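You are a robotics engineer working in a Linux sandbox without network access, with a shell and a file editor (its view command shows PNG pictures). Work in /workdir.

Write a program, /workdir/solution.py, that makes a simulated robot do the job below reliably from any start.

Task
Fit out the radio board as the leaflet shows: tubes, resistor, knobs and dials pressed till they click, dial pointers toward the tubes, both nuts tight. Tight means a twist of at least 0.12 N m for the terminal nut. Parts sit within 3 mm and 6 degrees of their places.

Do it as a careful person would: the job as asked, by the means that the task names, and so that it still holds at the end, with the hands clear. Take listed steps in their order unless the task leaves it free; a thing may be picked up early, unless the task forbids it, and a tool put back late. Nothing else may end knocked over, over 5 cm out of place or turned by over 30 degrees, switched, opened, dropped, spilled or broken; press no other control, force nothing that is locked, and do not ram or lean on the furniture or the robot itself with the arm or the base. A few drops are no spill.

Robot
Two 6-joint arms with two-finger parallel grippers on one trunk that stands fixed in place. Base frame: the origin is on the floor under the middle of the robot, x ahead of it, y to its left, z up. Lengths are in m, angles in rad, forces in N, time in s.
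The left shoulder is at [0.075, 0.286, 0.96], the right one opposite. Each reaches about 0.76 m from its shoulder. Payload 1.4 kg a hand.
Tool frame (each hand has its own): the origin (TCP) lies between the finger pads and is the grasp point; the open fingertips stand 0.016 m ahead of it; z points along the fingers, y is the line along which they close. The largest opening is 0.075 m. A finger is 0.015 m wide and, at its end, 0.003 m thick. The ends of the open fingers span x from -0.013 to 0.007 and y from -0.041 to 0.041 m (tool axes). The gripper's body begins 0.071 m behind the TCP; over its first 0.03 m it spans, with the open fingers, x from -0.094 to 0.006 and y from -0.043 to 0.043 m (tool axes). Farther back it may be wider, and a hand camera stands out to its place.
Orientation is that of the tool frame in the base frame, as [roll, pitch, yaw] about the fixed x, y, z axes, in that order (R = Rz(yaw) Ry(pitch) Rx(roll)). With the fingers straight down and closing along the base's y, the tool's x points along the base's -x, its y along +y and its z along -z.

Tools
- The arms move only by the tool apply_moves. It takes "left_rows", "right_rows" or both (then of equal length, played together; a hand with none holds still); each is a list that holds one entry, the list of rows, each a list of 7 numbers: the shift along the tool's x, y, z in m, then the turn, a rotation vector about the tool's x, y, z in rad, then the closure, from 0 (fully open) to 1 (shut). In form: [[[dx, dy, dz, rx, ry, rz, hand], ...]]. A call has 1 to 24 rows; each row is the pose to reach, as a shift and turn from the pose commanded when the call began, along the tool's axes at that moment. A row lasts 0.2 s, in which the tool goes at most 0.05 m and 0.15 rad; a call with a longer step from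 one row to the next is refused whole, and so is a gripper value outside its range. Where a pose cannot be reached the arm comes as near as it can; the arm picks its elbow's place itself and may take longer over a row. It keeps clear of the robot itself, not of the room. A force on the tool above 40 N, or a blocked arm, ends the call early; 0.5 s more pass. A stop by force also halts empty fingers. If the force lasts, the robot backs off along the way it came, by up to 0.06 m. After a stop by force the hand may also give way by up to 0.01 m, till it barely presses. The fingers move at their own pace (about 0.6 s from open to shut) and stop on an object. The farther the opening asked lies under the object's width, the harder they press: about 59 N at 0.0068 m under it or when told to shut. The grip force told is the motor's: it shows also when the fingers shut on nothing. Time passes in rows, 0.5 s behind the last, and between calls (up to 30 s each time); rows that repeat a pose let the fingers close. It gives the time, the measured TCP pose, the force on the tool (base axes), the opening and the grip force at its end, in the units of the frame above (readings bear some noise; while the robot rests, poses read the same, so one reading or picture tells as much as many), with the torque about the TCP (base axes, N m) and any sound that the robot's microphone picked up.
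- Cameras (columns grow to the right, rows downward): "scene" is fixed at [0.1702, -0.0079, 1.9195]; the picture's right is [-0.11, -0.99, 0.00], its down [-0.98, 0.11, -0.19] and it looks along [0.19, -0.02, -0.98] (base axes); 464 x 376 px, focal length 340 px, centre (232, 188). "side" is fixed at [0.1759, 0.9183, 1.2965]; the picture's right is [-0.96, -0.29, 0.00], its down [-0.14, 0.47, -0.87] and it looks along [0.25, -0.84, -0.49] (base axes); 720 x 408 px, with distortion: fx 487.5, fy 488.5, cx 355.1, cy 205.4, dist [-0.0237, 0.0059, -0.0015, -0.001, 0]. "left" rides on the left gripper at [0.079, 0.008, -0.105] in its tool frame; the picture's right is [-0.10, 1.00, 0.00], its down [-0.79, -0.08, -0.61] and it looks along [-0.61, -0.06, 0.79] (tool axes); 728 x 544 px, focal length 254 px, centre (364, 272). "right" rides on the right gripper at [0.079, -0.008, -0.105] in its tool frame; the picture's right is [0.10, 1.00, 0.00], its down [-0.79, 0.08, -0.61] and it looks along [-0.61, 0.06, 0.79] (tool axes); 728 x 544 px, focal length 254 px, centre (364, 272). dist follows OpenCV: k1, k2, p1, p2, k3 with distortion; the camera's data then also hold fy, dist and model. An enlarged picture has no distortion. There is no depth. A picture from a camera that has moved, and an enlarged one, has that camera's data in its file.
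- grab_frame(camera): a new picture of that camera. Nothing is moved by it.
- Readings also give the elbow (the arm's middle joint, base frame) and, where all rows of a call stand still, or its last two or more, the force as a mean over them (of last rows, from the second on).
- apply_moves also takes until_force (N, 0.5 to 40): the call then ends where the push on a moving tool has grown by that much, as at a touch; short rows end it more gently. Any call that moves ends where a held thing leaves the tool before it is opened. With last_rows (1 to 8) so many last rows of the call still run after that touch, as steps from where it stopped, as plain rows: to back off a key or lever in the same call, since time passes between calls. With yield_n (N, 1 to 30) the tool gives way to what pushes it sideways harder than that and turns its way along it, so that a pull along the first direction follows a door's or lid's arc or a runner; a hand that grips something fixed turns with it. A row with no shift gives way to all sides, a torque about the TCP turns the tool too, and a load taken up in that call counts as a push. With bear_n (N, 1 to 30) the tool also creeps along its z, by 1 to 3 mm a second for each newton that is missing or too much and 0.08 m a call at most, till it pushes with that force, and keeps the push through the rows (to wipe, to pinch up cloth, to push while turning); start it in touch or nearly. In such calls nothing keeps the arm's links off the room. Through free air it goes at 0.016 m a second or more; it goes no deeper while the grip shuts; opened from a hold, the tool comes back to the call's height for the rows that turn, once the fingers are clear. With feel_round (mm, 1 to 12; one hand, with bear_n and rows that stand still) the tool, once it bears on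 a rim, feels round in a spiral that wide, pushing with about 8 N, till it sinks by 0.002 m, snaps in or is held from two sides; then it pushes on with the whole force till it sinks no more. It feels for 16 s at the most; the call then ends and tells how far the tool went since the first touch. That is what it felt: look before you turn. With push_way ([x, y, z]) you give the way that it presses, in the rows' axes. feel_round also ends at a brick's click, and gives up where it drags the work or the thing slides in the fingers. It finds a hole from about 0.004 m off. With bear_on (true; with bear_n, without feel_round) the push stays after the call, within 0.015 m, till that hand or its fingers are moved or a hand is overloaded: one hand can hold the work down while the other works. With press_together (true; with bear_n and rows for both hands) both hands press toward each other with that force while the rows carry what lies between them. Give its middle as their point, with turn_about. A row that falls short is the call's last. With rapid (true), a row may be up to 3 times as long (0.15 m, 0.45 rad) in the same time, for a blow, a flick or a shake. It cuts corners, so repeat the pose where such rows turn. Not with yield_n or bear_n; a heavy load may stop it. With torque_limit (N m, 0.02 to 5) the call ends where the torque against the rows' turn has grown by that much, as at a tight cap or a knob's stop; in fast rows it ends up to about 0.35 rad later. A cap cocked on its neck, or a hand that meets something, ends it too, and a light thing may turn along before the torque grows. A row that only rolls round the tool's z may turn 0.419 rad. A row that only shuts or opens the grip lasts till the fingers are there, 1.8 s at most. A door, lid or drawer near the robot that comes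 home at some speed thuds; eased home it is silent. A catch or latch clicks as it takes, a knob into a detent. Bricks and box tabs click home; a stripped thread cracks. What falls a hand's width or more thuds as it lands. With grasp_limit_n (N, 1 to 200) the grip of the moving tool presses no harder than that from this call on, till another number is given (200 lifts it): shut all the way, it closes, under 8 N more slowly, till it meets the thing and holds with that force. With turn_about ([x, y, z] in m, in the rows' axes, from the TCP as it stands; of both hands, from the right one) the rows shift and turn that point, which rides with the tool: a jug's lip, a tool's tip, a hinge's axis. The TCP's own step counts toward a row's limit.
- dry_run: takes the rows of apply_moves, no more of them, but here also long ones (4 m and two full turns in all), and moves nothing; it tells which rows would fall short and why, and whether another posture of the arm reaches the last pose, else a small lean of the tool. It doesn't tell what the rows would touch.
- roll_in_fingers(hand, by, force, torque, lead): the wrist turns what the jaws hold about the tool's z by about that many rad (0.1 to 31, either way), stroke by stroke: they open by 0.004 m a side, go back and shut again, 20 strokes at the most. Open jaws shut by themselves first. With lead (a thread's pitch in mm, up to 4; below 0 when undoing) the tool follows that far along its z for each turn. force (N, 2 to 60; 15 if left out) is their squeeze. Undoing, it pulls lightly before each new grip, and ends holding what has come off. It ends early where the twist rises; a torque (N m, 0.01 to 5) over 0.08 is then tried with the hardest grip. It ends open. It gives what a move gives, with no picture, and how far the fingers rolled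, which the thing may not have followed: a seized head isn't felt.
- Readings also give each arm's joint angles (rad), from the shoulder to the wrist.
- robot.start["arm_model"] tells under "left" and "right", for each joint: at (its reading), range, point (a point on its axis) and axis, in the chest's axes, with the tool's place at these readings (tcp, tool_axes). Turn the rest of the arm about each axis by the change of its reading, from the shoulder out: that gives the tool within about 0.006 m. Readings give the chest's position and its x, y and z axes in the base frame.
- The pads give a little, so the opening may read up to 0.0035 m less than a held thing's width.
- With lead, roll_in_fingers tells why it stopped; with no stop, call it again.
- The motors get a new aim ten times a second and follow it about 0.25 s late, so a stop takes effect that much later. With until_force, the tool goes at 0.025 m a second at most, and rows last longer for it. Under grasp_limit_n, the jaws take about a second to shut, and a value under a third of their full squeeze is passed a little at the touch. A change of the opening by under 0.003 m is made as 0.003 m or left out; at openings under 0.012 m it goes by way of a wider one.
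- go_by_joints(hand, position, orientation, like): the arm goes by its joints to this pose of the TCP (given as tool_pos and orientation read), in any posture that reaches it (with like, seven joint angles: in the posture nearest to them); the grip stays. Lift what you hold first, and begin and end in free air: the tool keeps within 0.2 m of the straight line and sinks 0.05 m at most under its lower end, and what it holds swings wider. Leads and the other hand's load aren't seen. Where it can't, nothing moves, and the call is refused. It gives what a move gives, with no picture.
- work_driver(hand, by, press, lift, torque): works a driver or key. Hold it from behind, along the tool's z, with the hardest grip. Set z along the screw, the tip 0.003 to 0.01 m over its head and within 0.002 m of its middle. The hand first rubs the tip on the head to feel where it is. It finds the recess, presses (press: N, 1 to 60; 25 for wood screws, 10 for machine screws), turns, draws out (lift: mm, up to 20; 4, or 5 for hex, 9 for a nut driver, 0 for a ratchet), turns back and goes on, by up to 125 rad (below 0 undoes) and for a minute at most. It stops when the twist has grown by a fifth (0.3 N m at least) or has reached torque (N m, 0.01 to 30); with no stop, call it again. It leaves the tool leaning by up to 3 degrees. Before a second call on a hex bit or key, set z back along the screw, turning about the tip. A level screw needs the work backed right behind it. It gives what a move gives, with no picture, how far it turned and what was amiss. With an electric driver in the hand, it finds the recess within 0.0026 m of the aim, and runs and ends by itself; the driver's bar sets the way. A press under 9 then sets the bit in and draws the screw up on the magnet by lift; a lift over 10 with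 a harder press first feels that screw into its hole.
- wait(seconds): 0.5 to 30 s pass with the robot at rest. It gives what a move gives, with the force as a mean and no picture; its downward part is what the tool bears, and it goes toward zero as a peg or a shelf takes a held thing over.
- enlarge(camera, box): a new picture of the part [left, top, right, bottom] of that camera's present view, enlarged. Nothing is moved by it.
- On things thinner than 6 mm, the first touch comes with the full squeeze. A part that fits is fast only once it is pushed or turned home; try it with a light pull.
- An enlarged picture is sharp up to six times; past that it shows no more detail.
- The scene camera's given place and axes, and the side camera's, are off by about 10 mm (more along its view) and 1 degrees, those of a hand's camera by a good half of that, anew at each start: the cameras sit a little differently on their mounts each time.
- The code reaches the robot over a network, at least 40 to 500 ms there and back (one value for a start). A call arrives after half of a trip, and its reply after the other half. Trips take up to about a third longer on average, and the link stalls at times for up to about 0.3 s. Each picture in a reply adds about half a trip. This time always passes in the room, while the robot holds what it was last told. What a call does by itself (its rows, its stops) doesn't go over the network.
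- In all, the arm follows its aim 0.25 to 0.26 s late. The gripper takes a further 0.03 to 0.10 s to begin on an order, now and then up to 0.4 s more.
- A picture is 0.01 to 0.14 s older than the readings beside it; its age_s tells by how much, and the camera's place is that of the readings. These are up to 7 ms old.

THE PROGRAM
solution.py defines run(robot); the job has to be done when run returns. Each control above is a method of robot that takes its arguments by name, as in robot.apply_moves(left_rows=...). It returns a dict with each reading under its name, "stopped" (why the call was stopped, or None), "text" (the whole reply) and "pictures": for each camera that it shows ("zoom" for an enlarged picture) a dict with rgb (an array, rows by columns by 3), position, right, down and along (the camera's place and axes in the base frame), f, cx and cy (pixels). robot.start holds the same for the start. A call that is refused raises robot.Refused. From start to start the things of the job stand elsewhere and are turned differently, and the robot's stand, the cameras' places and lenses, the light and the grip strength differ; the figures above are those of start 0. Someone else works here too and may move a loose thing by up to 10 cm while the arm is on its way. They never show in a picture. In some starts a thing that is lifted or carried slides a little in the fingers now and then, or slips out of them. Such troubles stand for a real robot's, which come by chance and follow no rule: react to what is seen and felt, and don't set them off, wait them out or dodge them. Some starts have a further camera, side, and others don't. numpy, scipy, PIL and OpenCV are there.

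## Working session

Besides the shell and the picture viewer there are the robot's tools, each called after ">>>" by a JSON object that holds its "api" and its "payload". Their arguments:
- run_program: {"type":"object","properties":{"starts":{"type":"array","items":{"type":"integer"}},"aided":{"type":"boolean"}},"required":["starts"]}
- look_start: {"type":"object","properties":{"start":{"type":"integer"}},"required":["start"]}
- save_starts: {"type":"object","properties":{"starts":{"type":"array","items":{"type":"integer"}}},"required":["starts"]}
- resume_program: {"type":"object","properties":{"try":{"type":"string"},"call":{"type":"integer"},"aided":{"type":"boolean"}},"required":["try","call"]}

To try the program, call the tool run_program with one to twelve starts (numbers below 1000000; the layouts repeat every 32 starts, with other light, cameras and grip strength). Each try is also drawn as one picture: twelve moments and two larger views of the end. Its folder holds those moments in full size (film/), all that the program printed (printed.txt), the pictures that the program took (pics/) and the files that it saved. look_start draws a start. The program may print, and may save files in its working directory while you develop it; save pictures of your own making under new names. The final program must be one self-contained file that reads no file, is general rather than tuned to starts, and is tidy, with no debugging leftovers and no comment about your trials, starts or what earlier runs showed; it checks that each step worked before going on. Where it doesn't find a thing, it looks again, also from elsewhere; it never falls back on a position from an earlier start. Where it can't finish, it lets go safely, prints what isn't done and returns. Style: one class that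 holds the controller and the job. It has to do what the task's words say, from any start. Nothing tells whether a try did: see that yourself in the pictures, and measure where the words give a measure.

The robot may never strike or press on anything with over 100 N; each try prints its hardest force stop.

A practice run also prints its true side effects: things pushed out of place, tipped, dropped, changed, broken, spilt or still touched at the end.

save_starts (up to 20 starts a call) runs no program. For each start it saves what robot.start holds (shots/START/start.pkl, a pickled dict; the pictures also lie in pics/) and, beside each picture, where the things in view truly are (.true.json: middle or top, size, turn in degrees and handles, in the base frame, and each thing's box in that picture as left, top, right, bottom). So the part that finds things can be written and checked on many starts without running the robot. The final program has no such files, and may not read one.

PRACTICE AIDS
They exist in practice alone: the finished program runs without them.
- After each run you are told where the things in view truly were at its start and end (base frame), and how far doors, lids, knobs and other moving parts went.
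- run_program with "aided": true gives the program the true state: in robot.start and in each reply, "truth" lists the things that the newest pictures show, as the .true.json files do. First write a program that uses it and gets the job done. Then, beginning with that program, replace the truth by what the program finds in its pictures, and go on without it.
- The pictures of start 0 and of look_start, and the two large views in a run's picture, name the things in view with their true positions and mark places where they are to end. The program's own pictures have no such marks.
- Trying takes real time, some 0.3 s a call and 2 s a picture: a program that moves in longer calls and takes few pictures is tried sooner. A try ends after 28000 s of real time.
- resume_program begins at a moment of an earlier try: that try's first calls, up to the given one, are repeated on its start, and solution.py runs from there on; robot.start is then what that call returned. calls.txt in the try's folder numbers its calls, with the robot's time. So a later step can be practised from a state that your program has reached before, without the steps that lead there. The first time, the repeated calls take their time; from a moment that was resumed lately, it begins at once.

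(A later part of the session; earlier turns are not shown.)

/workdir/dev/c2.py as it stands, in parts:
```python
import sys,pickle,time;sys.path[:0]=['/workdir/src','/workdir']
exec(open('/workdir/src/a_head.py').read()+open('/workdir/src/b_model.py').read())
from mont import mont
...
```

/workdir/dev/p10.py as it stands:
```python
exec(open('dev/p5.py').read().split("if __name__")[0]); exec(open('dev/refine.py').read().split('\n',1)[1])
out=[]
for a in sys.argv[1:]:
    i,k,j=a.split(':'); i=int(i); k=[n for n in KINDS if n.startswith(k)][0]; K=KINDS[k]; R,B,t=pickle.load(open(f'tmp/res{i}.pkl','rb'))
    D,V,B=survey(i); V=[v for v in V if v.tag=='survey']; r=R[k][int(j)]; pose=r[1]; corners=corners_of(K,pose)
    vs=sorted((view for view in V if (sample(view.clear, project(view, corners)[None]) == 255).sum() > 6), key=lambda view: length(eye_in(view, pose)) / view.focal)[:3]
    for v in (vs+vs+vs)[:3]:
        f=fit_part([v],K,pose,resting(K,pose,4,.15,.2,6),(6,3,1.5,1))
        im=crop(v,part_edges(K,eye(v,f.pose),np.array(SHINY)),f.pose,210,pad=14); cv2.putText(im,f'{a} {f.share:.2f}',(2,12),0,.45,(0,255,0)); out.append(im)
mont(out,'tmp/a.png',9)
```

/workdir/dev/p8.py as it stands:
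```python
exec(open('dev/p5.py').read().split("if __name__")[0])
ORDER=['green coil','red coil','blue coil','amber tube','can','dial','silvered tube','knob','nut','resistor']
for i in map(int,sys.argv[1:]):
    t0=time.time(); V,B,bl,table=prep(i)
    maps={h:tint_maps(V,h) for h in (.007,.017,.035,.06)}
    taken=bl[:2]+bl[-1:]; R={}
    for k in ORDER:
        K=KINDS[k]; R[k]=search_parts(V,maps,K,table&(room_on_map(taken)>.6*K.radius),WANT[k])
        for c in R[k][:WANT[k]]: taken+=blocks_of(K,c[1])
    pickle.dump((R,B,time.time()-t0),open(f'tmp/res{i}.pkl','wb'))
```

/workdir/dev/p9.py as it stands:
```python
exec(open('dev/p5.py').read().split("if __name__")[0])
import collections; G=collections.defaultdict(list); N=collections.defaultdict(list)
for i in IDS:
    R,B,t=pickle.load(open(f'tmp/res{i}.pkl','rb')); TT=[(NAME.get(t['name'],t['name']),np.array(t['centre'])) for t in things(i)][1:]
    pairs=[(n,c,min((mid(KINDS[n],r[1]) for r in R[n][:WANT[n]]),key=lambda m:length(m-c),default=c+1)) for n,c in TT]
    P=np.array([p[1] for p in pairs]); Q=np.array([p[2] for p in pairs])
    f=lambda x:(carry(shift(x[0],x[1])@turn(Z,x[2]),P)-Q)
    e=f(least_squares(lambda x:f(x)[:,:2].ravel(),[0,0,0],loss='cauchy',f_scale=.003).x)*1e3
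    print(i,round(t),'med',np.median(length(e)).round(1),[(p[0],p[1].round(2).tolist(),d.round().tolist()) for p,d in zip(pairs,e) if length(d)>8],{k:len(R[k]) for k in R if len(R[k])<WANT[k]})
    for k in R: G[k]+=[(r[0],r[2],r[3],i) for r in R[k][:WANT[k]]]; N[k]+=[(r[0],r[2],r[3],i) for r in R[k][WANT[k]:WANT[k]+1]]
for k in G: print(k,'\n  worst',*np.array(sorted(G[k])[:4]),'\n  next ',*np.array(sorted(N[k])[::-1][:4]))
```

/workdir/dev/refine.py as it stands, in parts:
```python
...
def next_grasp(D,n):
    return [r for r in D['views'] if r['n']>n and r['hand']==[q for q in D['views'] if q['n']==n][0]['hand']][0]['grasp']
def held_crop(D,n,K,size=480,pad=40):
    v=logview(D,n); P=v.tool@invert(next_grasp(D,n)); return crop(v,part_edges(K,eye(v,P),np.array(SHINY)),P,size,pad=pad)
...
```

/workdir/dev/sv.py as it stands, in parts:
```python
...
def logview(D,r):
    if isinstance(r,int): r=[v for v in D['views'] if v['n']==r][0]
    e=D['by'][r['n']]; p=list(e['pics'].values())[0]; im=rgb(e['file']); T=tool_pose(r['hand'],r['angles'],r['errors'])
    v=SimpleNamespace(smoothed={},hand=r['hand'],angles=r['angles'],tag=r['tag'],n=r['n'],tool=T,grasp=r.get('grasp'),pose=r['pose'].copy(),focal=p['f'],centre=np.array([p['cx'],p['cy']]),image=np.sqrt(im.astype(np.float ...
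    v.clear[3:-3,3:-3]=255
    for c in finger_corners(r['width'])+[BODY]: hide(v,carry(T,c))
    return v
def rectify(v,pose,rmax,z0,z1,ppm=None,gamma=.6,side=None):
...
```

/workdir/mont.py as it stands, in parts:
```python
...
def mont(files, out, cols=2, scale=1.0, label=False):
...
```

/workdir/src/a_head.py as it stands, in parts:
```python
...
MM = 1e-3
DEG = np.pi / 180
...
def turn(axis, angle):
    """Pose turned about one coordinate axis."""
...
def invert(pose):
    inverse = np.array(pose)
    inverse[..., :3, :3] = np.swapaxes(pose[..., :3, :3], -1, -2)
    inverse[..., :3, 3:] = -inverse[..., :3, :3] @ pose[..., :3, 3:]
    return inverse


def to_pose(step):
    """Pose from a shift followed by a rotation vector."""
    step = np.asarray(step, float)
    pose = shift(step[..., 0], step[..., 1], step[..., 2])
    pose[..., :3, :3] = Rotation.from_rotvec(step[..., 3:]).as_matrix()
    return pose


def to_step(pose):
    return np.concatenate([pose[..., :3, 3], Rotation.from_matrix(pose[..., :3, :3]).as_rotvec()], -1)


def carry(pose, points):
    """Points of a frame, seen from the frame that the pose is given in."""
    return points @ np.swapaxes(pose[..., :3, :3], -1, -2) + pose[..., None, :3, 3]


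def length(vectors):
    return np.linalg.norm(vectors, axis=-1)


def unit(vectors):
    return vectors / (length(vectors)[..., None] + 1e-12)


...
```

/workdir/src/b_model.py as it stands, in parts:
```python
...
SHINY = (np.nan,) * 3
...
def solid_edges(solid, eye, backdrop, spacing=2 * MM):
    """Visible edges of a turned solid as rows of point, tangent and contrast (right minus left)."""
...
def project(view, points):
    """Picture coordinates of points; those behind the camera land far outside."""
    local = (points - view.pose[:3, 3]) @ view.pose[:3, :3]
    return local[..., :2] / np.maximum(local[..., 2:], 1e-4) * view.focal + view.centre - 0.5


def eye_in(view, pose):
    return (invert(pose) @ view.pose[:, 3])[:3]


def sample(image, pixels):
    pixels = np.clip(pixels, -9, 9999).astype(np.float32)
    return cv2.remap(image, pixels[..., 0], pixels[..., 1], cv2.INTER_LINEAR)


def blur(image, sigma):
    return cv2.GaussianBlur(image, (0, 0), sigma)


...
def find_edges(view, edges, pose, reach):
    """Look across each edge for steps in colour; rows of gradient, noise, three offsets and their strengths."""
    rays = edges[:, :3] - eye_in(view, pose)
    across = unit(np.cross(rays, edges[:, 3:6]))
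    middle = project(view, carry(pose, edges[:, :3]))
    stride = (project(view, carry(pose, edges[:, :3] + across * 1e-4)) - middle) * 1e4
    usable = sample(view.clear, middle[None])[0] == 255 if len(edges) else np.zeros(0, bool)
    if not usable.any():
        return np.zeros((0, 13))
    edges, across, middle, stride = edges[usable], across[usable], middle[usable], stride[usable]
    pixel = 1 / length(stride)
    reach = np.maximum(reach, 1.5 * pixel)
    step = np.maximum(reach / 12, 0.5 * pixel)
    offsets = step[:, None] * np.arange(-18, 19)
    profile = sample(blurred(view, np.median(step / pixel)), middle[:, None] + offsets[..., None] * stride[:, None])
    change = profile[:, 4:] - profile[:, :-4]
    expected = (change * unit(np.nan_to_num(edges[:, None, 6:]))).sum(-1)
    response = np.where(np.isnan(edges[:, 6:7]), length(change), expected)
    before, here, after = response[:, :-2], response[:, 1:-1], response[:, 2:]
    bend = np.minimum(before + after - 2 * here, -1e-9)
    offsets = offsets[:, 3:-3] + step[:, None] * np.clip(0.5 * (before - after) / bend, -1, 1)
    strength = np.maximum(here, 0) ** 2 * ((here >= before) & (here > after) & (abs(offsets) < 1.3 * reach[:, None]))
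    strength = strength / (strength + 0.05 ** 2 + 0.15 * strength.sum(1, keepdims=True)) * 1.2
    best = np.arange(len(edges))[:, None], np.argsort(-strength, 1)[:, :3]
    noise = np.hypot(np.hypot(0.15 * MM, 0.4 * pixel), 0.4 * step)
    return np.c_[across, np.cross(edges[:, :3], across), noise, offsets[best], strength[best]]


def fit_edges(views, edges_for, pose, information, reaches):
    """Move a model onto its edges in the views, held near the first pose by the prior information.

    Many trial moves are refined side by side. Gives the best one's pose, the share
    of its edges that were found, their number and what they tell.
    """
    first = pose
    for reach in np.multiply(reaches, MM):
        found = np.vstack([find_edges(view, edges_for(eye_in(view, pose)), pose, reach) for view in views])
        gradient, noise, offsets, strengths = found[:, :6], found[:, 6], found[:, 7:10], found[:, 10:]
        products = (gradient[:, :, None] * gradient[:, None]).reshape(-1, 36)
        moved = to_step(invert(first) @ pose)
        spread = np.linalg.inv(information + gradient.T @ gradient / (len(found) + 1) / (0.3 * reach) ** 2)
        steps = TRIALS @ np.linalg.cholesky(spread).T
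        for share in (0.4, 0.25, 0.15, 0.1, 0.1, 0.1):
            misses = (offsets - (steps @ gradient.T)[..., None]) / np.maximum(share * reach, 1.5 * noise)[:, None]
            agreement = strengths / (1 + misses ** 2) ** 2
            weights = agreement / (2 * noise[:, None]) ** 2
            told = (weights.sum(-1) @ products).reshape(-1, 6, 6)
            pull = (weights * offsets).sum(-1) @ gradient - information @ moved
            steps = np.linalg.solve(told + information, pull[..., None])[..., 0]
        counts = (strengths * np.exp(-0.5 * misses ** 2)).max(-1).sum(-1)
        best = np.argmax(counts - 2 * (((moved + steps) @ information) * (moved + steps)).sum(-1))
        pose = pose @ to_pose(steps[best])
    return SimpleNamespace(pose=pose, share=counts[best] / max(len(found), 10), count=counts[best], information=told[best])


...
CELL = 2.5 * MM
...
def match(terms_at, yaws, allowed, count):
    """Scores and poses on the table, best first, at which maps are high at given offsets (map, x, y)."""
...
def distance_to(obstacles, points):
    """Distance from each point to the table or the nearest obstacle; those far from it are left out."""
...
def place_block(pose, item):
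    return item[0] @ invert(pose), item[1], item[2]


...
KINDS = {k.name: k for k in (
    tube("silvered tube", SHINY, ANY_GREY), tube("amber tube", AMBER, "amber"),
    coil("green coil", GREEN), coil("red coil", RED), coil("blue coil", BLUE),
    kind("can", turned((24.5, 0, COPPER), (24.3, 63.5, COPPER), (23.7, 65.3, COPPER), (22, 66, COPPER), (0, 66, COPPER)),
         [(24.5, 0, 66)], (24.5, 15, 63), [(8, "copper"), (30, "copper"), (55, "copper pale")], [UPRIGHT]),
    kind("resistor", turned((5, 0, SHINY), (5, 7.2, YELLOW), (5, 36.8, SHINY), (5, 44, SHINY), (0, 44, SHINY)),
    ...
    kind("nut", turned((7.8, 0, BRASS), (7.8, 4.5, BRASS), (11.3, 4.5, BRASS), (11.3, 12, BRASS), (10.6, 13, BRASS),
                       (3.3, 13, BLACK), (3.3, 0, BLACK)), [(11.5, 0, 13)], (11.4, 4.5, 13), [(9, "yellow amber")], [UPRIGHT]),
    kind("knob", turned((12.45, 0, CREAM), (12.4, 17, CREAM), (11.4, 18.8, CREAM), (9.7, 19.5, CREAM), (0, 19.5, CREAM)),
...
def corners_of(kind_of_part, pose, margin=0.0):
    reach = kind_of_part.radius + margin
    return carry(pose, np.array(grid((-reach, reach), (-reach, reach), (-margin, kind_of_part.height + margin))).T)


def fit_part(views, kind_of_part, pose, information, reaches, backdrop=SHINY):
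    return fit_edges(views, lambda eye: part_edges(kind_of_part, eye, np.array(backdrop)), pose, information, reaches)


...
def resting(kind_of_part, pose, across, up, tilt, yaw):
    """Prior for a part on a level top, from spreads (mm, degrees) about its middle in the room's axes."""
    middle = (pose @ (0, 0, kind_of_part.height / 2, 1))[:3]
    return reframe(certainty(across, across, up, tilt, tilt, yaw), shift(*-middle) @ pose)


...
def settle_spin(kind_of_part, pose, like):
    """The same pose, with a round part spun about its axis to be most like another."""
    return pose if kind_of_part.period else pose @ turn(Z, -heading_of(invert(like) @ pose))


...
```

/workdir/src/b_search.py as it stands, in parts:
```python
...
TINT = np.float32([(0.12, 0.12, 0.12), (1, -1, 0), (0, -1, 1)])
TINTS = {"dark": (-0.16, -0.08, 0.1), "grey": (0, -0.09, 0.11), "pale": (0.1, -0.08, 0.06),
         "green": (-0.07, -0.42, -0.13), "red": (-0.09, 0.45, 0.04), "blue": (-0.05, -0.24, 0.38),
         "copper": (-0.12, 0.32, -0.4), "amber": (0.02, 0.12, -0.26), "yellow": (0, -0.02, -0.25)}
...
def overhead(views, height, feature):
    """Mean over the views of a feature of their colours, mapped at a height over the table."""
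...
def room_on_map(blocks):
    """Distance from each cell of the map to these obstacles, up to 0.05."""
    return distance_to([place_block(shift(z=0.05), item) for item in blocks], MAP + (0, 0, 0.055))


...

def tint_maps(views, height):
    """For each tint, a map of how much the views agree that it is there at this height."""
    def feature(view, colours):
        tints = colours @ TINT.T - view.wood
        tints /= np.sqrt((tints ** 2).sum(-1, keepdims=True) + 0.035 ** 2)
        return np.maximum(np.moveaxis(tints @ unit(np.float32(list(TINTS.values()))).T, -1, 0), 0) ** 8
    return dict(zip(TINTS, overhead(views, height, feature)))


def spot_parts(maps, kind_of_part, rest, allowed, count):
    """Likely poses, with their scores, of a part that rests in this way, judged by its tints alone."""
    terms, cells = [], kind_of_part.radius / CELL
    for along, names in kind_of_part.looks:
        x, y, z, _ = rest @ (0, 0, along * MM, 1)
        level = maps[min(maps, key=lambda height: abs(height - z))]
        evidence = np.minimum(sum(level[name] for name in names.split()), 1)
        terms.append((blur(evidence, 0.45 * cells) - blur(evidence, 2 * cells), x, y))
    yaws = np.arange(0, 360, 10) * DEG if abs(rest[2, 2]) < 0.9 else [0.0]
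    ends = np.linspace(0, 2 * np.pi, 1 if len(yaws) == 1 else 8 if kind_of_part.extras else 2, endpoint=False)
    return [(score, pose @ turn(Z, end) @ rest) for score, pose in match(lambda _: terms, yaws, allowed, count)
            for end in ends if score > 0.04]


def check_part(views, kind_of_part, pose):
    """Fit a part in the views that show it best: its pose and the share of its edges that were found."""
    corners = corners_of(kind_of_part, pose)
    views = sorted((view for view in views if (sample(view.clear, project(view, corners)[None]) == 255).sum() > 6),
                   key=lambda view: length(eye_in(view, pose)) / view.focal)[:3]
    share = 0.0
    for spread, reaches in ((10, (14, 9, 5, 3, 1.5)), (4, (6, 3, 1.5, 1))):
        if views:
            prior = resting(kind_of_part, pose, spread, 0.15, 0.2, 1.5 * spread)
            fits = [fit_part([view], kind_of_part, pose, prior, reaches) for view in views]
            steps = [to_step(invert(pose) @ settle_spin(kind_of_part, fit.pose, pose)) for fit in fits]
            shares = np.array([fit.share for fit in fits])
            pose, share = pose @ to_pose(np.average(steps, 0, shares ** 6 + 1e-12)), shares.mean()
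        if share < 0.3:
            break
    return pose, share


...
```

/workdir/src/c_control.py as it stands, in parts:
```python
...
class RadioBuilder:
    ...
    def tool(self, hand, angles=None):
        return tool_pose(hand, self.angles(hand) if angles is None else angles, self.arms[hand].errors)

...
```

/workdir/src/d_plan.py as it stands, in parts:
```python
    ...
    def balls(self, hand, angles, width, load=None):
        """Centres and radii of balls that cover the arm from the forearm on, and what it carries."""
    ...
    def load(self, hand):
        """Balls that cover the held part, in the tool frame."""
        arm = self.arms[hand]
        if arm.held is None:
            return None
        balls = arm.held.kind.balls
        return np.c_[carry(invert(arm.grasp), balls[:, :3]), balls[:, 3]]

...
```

View /workdir/tmp/a.png

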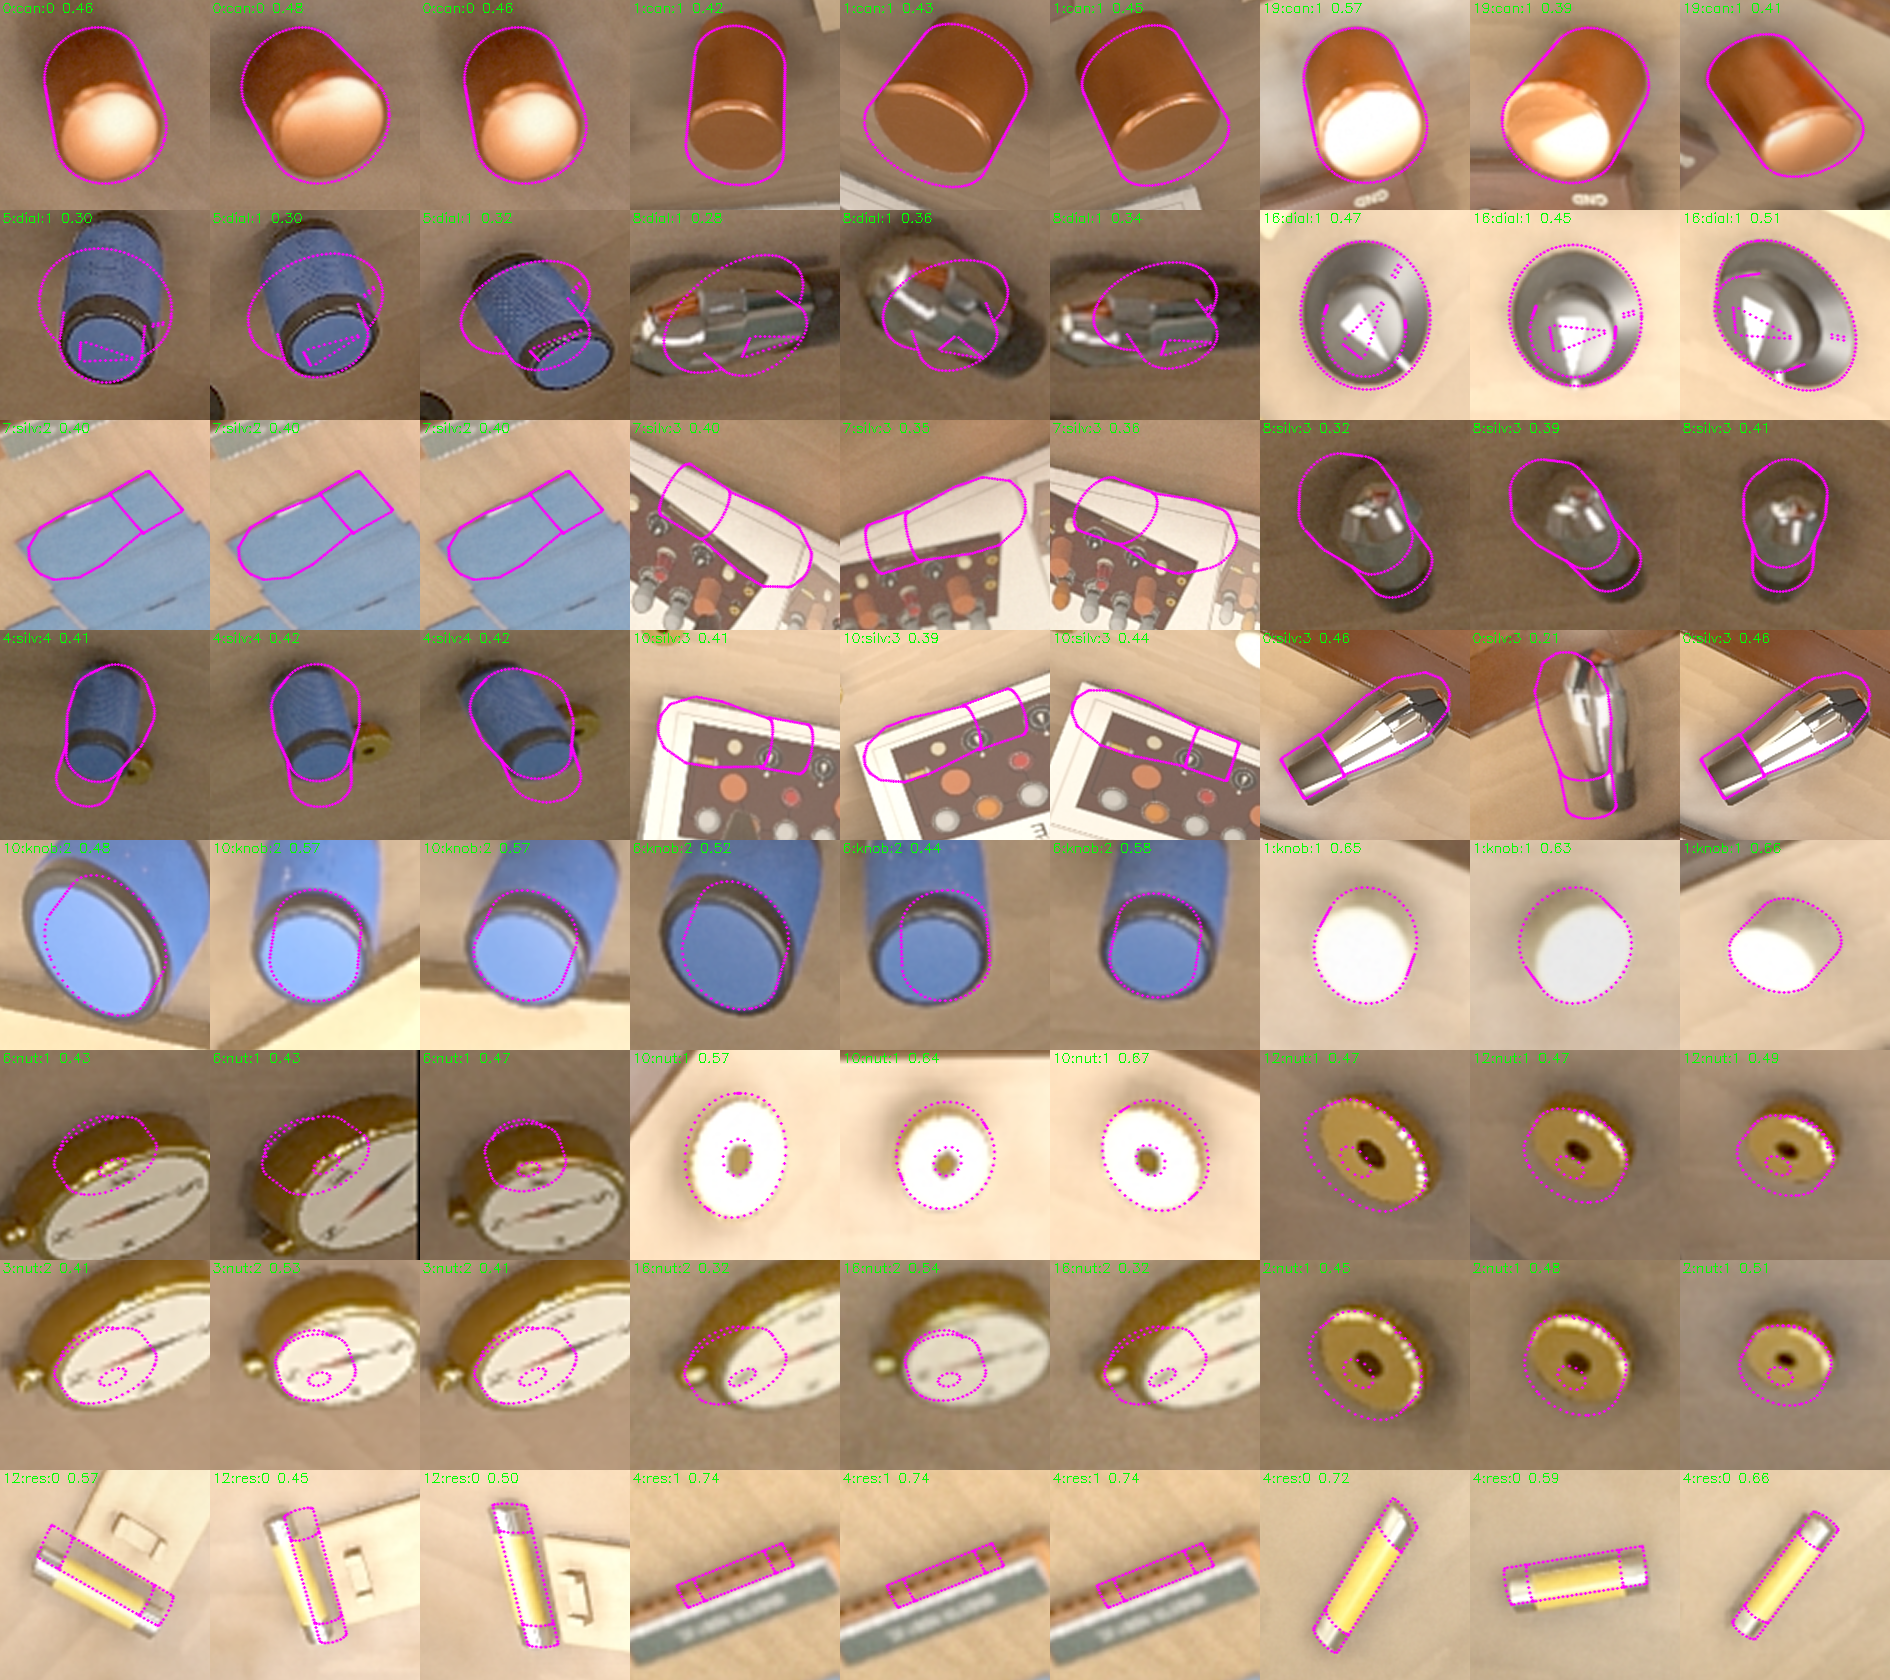

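```bash
cd /workdir && python - <<'E'
s=open('/workdir/src/b_model.py').read()
s=s.replace("def fit_edges(views, edges_for, pose, information, reaches):","def fit_edges(views, edges_for, pose, information, reaches, slack=0.0):")
s=s.replace("found[:, :6], found[:, 6], found[:, 7:10]","found[:, :6], np.hypot(found[:, 6], slack), found[:, 7:10]")
s=s.replace("change = profile[:, 4:] - profile[:, :-4]","change = (profile[:, 4:] - profile[:, :-4]) * max(0.6 / profile.mean(), 1)")
s=s.replace('[(9, "yellow amber")]','[(9, "yellow amber pale")]')
open('/workdir/src/b_model.py','w').write(s)
s=open('/workdir/src/b_search.py').read()
a=s.index('def tint_maps')
s=s[:a]+'''def tint_maps(views, height):
    """For each tint, a map of how much the views agree that it is there at this height."""
    known = np.float32(list(TINTS.values()))

    def feature(view, colours):
        tints = colours @ TINT.T - view.wood
        alike = np.maximum(tints @ unit(known).T, 0) / np.sqrt((tints ** 2).sum(-1, keepdims=True) + 0.035 ** 2)
        too_blue = np.clip((tints[..., 2:] - known[:, 2]) / 0.06 - 1.2, 0, 1) * (known[:, 2] > 0.05) * (known[:, 2] < 0.2)
        return np.moveaxis(np.float32(alike ** 8 * (1 - too_blue)), -1, 0)
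    return dict(zip(TINTS, overhead(views, height, feature)))


def spot_parts(maps, kind_of_part, rest, allowed, count):
    """Likely poses, with their scores, of a part that rests in this way, judged by its tints alone."""
    terms, cells = [], kind_of_part.radius / CELL
    for along, names in kind_of_part.looks:
        x, y, z, _ = rest @ (0, 0, along * MM, 1)
        level = maps[min(maps, key=lambda height: abs(height - z))]
        inside, around = np.minimum(sum(level[name] for name in names.split()), 1), np.minimum(sum(level.values()), 1)
        terms.append((blur(inside, 0.45 * cells) - blur(around, 1.8 * cells), x, y))
    yaws = np.arange(0, 360, 10) * DEG if abs(rest[2, 2]) < 0.9 else [0.0]
    ends = np.linspace(0, 2 * np.pi, 1 if len(yaws) == 1 else 8 if kind_of_part.extras else 2, endpoint=False)
    return [(score, pose @ turn(Z, end) @ rest) for score, pose in match(lambda _: terms, yaws, allowed, count)
            for end in ends if score > 0.02]


def check_part(views, kind_of_part, pose):
    """Fit a part's outline in the views that show it best: its pose and the share of its edges that were found."""
    corners = corners_of(kind_of_part, pose)
    views = sorted((view for view in views if (sample(view.clear, project(view, corners)[None]) == 255).sum() > 6),
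                   key=lambda view: length(eye_in(view, pose)) / view.focal)[:3]
    share = 0.0
    for spread, reaches in ((10, (14, 9, 5, 3)), (5, (8, 4, 2))):
        if views:
            prior = resting(kind_of_part, pose, spread, 0.3, 0.2, 1.5 * spread)
            fits = [fit_edges([view], lambda eye: solid_edges(kind_of_part.solid, eye, np.array(SHINY)), pose, prior, reaches,
                              SLACK) for view in views]
            steps = [to_step(invert(pose) @ settle_spin(kind_of_part, fit.pose, pose)) for fit in fits]
            shares = np.array([fit.share for fit in fits])
            pose, share = pose @ to_pose(np.average(steps, 0, shares ** 6 + 1e-12)), shares.mean()
        if share < 0.35:
            break
    return pose, share


SLACK = 0.5 * MM


def middle_of(kind_of_part, pose):
    return (pose @ (0, 0, kind_of_part.height / 2, 1))[..., :3]


def blocks_of(kind_of_part, pose):
    return [place_block(pose, item) for item in kind_of_part.blocks]


def search_parts(views, maps, kind_of_part, allowed, taken, count):
    """The most convincing poses of so many parts of a kind, or of fewer if there are no more."""
    found, chosen, taken = [], [], list(taken)

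    def has_room(pose):
        return distance_to(taken, carry(pose, kind_of_part.balls[:, :3]) + (0, 0, 0.01)).min() > 0.4 * kind_of_part.radius

    def choose(least):
        for entry in sorted(found, key=lambda entry: -entry[0]):
            if entry[0] > least and has_room(entry[1]):
                chosen.append(entry)
                taken.extend(blocks_of(kind_of_part, entry[1]))

    for rest in kind_of_part.rests:
        free = allowed & (room_on_map(taken) > 0.6 * kind_of_part.radius)
        for score, pose in spot_parts(maps, kind_of_part, rest, free, 4 * count + 4):
            if distance_to(taken, middle_of(kind_of_part, pose) + np.array([(0, 0, 0.01)]))[0] > 0:
                pose, share = check_part(views, kind_of_part, pose)
                found.append((share + min(score, 0.3), pose, share, score))
        choose(0.9)
    choose(0.3)
    return chosen
'''
open('/workdir/src/b_search.py','w').write(s)
s=open('/workdir/dev/p8.py').read().replace("table&(room_on_map(taken)>.6*K.radius)","table,taken"); open('/workdir/dev/p8.py','w').write(s)
s=open('/workdir/dev/p10.py').read().replace("f=fit_part([v],K,pose,resting(K,pose,4,.15,.2,6),(6,3,1.5,1))","f=fit_edges([v],lambda e:solid_edges(K.solid,e,np.array(SHINY)),pose,resting(K,pose,4,.3,.2,6),(8,4,2),SLACK)"); open('/workdir/dev/p10.py','w').write(s)
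E
(python dev/p8.py 0 1 2 3 4 5 6 7 8 & python dev/p8.py 9 10 11 12 13 14 16 19; wait) 2>&1 | tail -30; python dev/p9.py
```

```text
0 20 med 2.2 [('silvered tube', [0.59, 0.05, 0.76], [335.0, 17.0, -0.0])] {}
1 22 med 2.3 [] {}
2 19 med 2.5 [('silvered tube', [0.73, 0.23, 0.76], [9.0, -200.0, -0.0]), ('dial', [0.3, -0.16, 0.75], [-316.0, 34.0, 0.0])] {}
3 18 med 1.4 [('silvered tube', [0.46, 0.33, 0.79], [-122.0, -79.0, 32.0]), ('silvered tube', [0.2, 0.31, 0.76], [-5.0, -1.0, -31.0])] {}
4 20 med 1.0 [('red coil', [0.53, -0.2, 0.76], [8.0, 2.0, -0.0])] {}
5 17 med 1.4 [] {}
6 20 med 1.8 [('nut', [0.22, -0.16, 0.75], [-87.0, 178.0, -0.0])] {}
7 17 med 1.5 [('silvered tube', [0.21, 0.35, 0.76], [-107.0, -31.0, -0.0]), ('amber tube', [0.21, 0.03, 0.76], [-1011.0, -998.0, -1000.0])] {'amber tube': 0}
8 20 med 1.7 [('silvered tube', [0.63, 0.55, 0.76], [-3.0, 26.0, -0.0]), ('silvered tube', [0.66, 0.23, 0.76], [-64.0, -190.0, -0.0]), ('silvered tube', [0.73, 0.42, 0.76], [9.0, 5.0, -0.0])] {}
9 18 med 1.1 [] {}
10 20 med 1.7 [] {}
11 20 med 1.2 [] {}
12 21 med 2.5 [] {}
13 19 med 1.4 [('silvered tube', [0.78, 0.39, 0.76], [6.0, -9.0, -0.0])] {}
14 20 med 1.2 [('silvered tube', [0.31, 0.34, 0.76], [-93.0, -202.0, -0.0])] {}
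16 20 med 1.2 [] {}
19 19 med 2.7 [('silvered tube', [0.44, 0.32, 0.76], [-12.0, -13.0, -1.0])] {}
green coil 
  worst [1.03 0.73 0.32 5.  ] [1.08 0.78 0.42 2.  ] [ 1.12  0.82  0.31 19.  ] [1.13 0.83 0.38 7.  ] 
  next  [0.6  0.3  0.32 7.  ] [ 0.6   0.3   0.33 14.  ] [ 0.58  0.28  0.32 13.  ] [0.58 0.31 0.27 0.  ]
red coil 
  worst [ 0.99  0.69  0.3  19.  ] [ 1.03  0.73  0.32 10.  ] [ 1.05  0.75  0.32 14.  ] [1.07 0.77 0.37 6.  ] 
  next  [0.65 0.35 0.34 7.  ] [0.64 0.34 0.35 9.  ] [0.64 0.34 0.35 1.  ] [ 0.63  0.33  0.31 12.  ]
blue coil 
  worst [ 1.04  0.74  0.37 16.  ] [ 1.11  0.81  0.36 13.  ] [1.12 0.82 0.43 7.  ] [1.13 0.83 0.46 0.  ] 
  next  [ 0.7   0.4   0.33 10.  ] [0.69 0.39 0.3  5.  ] [0.65 0.58 0.07 6.  ] [0.65 0.37 0.27 9.  ]
amber tube 
  worst [0.81 0.73 0.09 9.  ] [0.82 0.76 0.06 8.  ] [ 0.86  0.71  0.14 13.  ] [ 0.86  0.75  0.11 12.  ] 
  next  [ 0.37  0.34  0.03 14.  ] [0.35 0.32 0.03 8.  ] [ 0.34  0.32  0.03 13.  ] [ 0.34  0.27  0.07 19.  ]
can 
  worst [ 0.73  0.55  0.18 19.  ] [0.82 0.61 0.2  7.  ] [ 0.85  0.58  0.27 10.  ] [ 0.86  0.64  0.23 12.  ] 
  next  [ 0.61  0.32  0.29 14.  ] [ 0.6   0.3   0.35 16.  ] [0.54 0.24 0.3  1.  ] [ 0.44  0.29  0.16 11.  ]
dial 
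  worst [0.83 0.54 0.29 2.  ] [0.97 0.85 0.12 8.  ] [ 1.02  0.82  0.2  12.  ] [1.03 0.88 0.16 1.  ] 
  next  [0.79 0.49 0.3  6.  ] [0.76 0.51 0.25 8.  ] [0.75 0.45 0.33 2.  ] [0.75 0.47 0.28 5.  ]
silvered tube 
  worst [0.53 0.33 0.2  7.  ] [0.56 0.41 0.15 8.  ] [0.6  0.48 0.13 8.  ] [ 0.62  0.44  0.18 13.  ] 
  next  [0.69 0.51 0.18 9.  ] [ 0.62  0.4   0.22 12.  ] [ 0.6   0.47  0.13 13.  ] [0.59 0.4  0.19 2.  ]
knob 
  worst [1.   0.7  0.47 1.  ] [ 1.03  0.74  0.29 19.  ] [ 1.04  0.74  0.39 10.  ] [1.06 0.76 0.51 5.  ] 
  next  [0.82 0.56 0.27 5.  ] [ 0.8   0.52  0.28 11.  ] [0.77 0.47 0.32 0.  ] [ 0.75  0.45  0.31 10.  ]
nut 
  worst [ 0.76  0.47  0.29 10.  ] [0.82 0.56 0.26 6.  ] [0.83 0.7  0.13 7.  ] [0.9  0.6  0.69 3.  ] 
  next  [ 0.83  0.61  0.22 16.  ] [ 0.83  0.53  0.31 14.  ] [0.82 0.52 0.35 3.  ] [0.82 0.52 0.36 6.  ]
resistor 
  worst [ 0.66  0.6   0.06 12.  ] [ 0.68  0.62  0.05 16.  ] [ 0.72  0.68  0.05 10.  ] [0.76 0.68 0.08 1.  ] 
  next  [1.   0.78 0.23 3.  ] [1.  0.8 0.2 7. ] [ 0.96  0.83  0.13 19.  ] [0.94 0.79 0.15 5.  ]
```

```bash
cd /workdir && python dev/p10.py 3:res:1 7:res:1 19:res:1 5:res:1 12:res:0 16:res:0 10:nut:1 3:nut:1 16:nut:2 2:dial:1 6:dial:2 5:knob:2 7:silv:2 7:silv:3 8:silv:1 8:silv:2 8:silv:3 13:silv:3 9:silv:4 19:silv:3 0:silv:3 14:silv:3 19:can:1 10:can:1
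```

```text
(no output)
```

View /workdir/tmp/a.png

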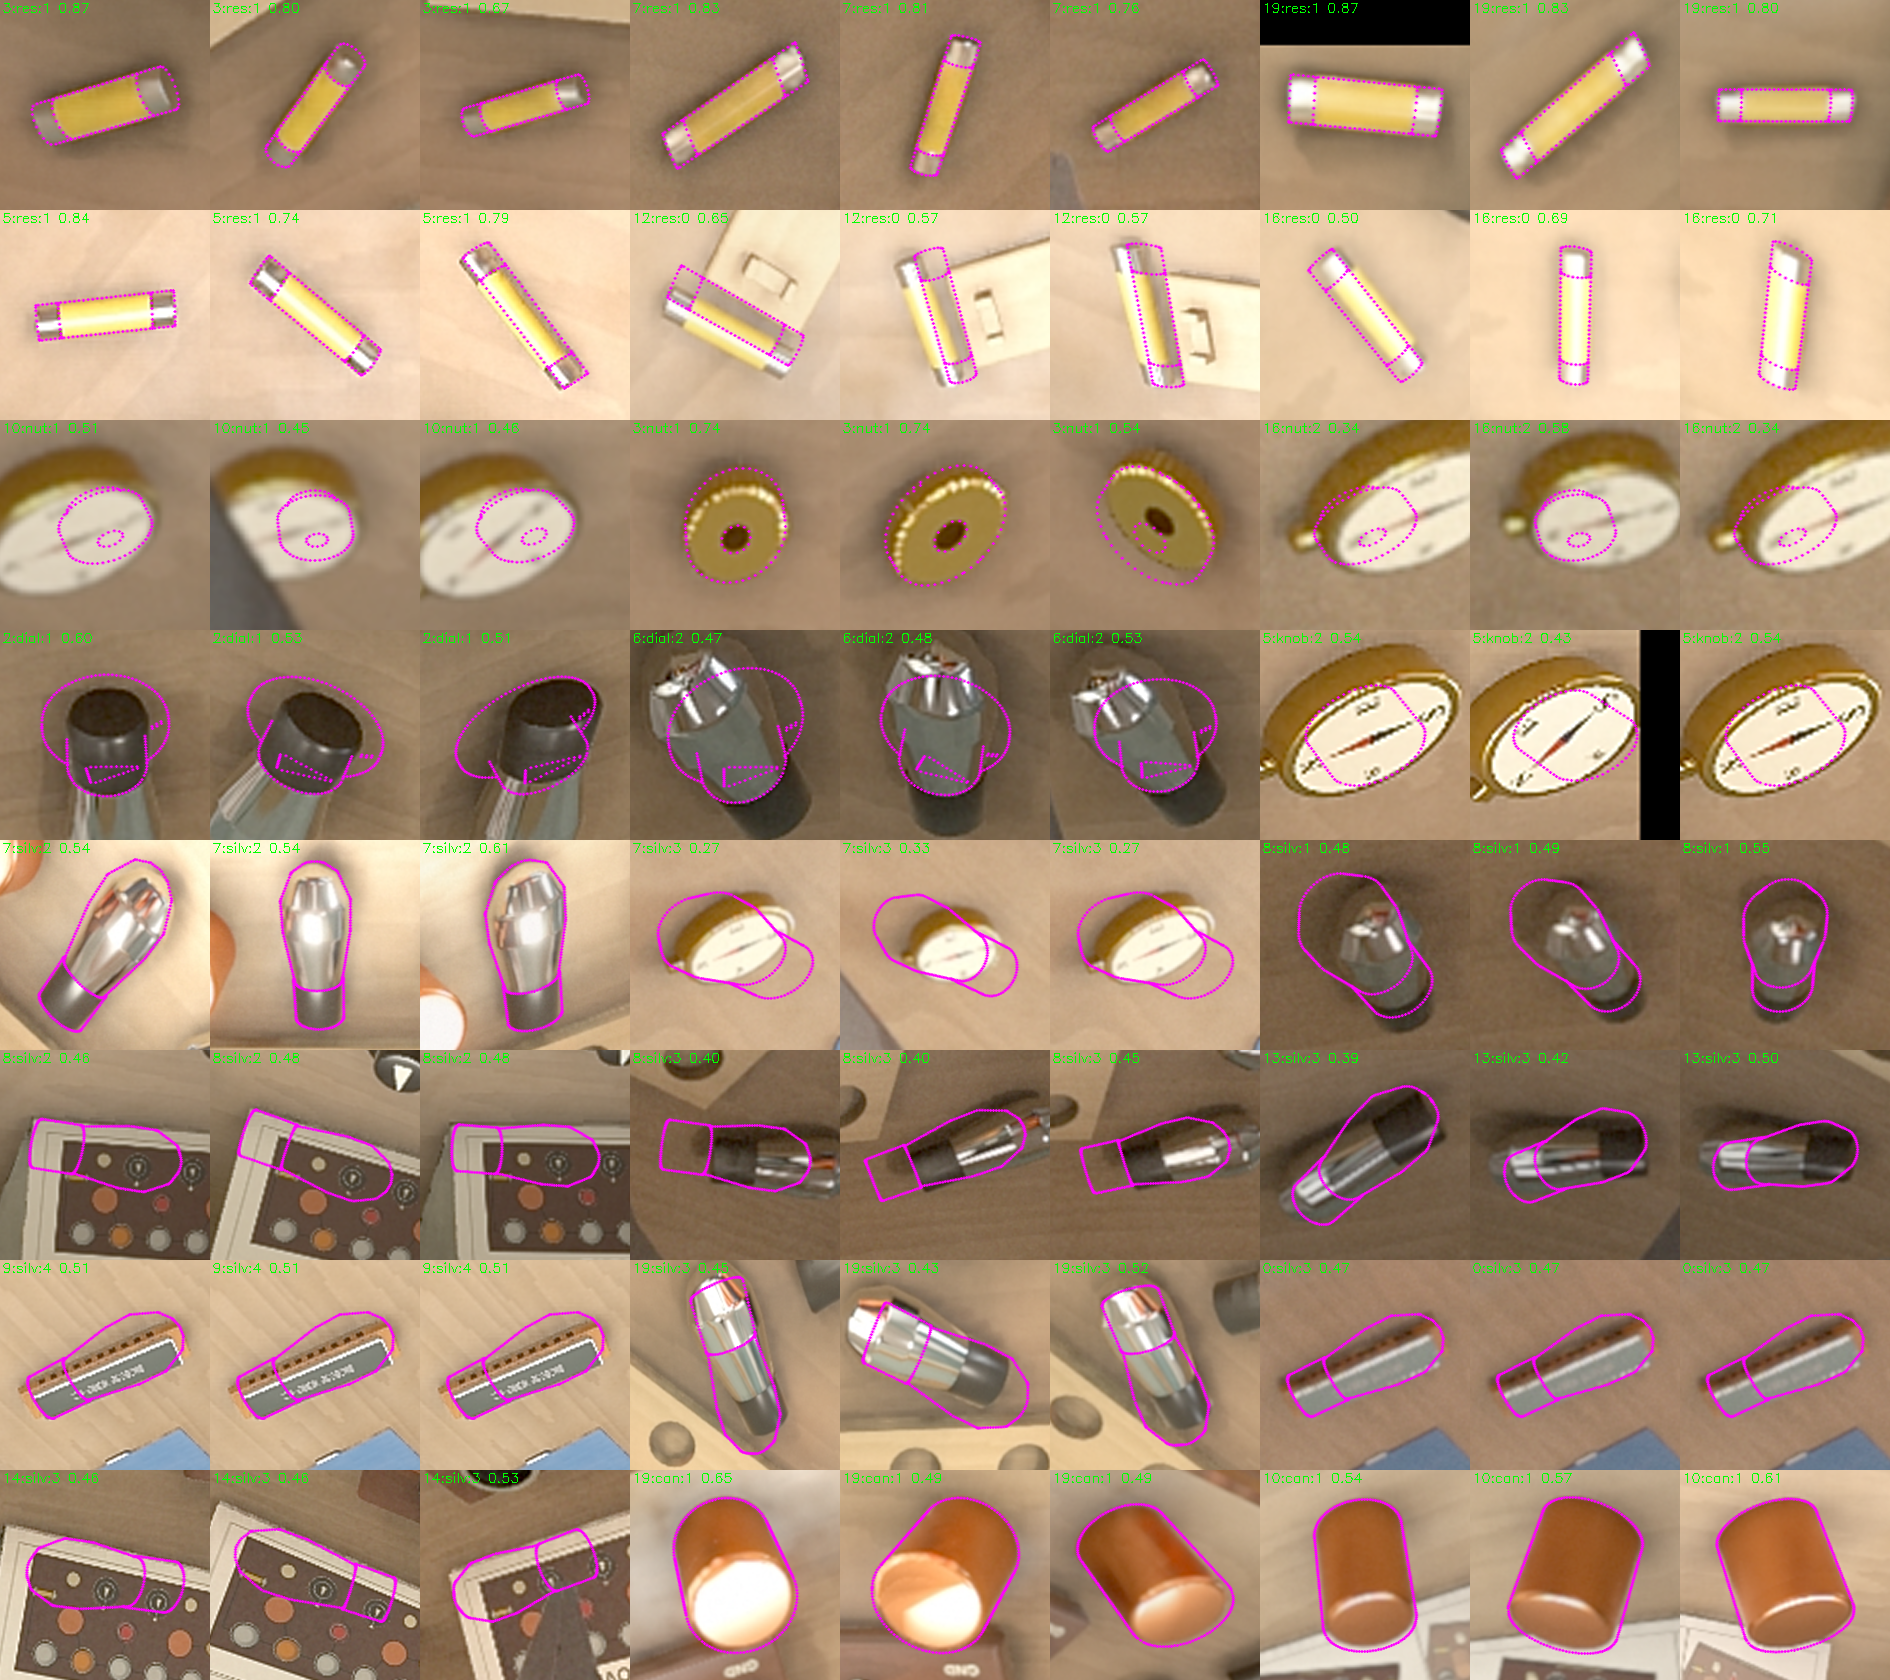

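```bash
cd /workdir && for r in runs/01[4-9]_start0 runs/02*_start0; do echo $r $(grep -h '^==' $r/printed.txt | cut -c1-18 | tr '\n' ' '); done; grep -n -A14 '== silv' runs/01[89]_start0/printed.txt | cut -c1-150 | head -50
```

```text
runs/014_start0
runs/015_start0
runs/016_start0
runs/017_start0
runs/018_start0
runs/019_start0
runs/020_start0 == green coil [0.0 == knob [1.18] lea == dial [0.74] lea
runs/021_start0 == can [0.13] lean == resistor [1.77] == nut [1.68] lean
runs/022_start0
runs/023_start0 == nut [1.51] lean
runs/024_start0
```

```bash
cd /workdir && cut -c1-140 runs/019_start0/printed.txt | head -30; cat > /tmp/v.py <<'E'
exec(open('dev/refine.py').read())
D=load('019_start0'); K=KINDS['silvered tube']
print([(r['n'],r['tag'],r['grasp'] is not None) for r in D['views']])
ns=[r['n'] for r in D['views'][:-1] if r['grasp'] is not None][:4]
out=[]
for n in ns[:3]:
    out.append(held_crop(D,n,K,600))
for n in ns[:3]:
    v=logview(D,n); P=v.tool@invert(next_grasp(D,n)); out.append(rectify(v,P,30,-5,95,6))
mont(out,'tmp/a.png',3)
E
python /tmp/v.py
```

```text
silvered tube [0.3] lean 22 toward 119, cam side -22, closing tilt 1 | lean 64 toward -91, cam side 64, closing tilt 0 | part in tool [52.99
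 see [ 4.05 -5.24 -7.74 -3.04  3.65  0.27] 0.26
 see [-3.28  0.32 -2.57  0.65  4.71 -0.  ] 0.31
width 0.036 59.3
 held [-4.1   0.42  4.72 -0.37  5.    0.71] 0.52
 held [-1.12 -0.6   0.8  -0.3   1.28  0.53] 0.61
 align [-3.08 -1.84 -3.33 -1.06 -1.24  0.32] 0.42 216 [ 3.09 -1.75  0.1   0.16  0.4  -0.26]
 align [-1.01  1.6  -0.84 -0.34 -0.05  0.29] 0.45 223 [ 3.43 -1.87  0.45  0.18  0.37 -0.29]
 align [ 0.04  0.36  0.17 -0.28 -0.05  0.29] 0.46 238 [ 3.22 -1.69  0.43  0.16  0.39 -0.29]
 tol (3.5, 0) [ 3.59 -1.68 19.47  0.21] -> [ 2.99 -2.41 13.74 -1.16 -0.22  0.68] None
 tol (0, 2.5) [ 1.82  0.29 18.47 -0.05] -> [ 0.06 -0.26  1.7  -0.51  0.38 -0.01] None
 tol (-1.5, 0) [-0.46 -2.42 18.01  0.1 ] -> [-1.88 -3.92 14.6  -1.05 -0.25  0.37] None
 held [-0.08 -0.07  0.23 -0.11  0.81  0.18] 0.61
 align [-0.33 -1.31  0.84 -0.62 -1.22  0.14] 0.45 234 [ 2.6  -0.94  0.42  0.2   0.39 -0.19]
 align [-0.33  0.08  0.71 -0.41 -0.22  0.23] 0.49 248 [ 3.24 -1.91  0.29  0.11  0.39 -0.3 ]
 F 10 None [2.9, -0.7, 9.1] [ 1.54  0.22  1.32 -0.38 -0.31  0.14]
 F 13 None [2.3, -0.3, 13.9] [ 1.55  0.19  1.27 -0.17 -0.29  0.15]
 F 16 snap [7.4, 0.1, 14.3] [ 1.33 -0.22  0.34 -0.59  0.65  0.39]
checkpoint tube 87
green coil [0.06] lean 45 toward 29, cam side 45, closing tilt 0 | lean 45 toward 55, cam side 45, closing tilt 0 | part in tool [30.92  0. 
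 see [ -2.47  -1.25   2.17   0.18   0.37 -10.73] 0.43
 see [-1.71 -0.39 -0.27  0.17  0.67 -2.85] 0.42
width 0.0285 58.6
 held [ 1.24 -0.56 -0.61 -0.38 -3.89  0.35] 0.56
checkpoint coil held 95
 held [-0.96  0.17  1.59  0.51  2.76 -0.65] 0.49
 align [ 2.32 -1.85 -3.45  0.25  2.23 -0.24] 0.62 127 [-1.46 -0.96 -0.12  0.3   0.05  0.12]
 align [-0.4   2.05  1.66 -0.36 -0.42 -0.01] 0.66 138 [-1.41 -0.72 -0.36  0.24  0.17  0.14]
 align [ 0.14  0.23 -0.14 -0.52 -0.63  0.04] 0.66 130 [-0.99 -0.91 -0.13  0.24  0.23  0.1 ]
 tol (0, 0, 20) [-1.08 -0.98 11.44 19.94] -> [-2.77  0.05  7.46  0.03  0.45 20.21] None
[(42, '', False), (44, '', False), (48, '', True), (52, '', True), (53, '', True), (55, '', True), (57, '', True), (59, '', True), (61, '', True), (64, '', True), (66, '', True), (69, '', True), (71, '', True), (73, '', True), (74, '', True), (76, '', True), (79, '', True), (81, '', True), (83, '', True), (89, '', False), (91, '', False), (95, '', True), (98, '', True), (99, '', True), (101, '', True), (103, '', True), (105, 'peek', True), (106, 'snap', True), (108, '', True), (110, '', True), (113, '', True), (115, '', True), (118, '', True), (120, '', True), (123, '', True), (125, '', True), (128, '', True), (130, '', True), (132, '', True), (134, '', True), (136, '', True), (138, '', True), (142, '', True), (144, '', True), (146, '', True), (148, '', True), (152, 'snap', True)]
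```

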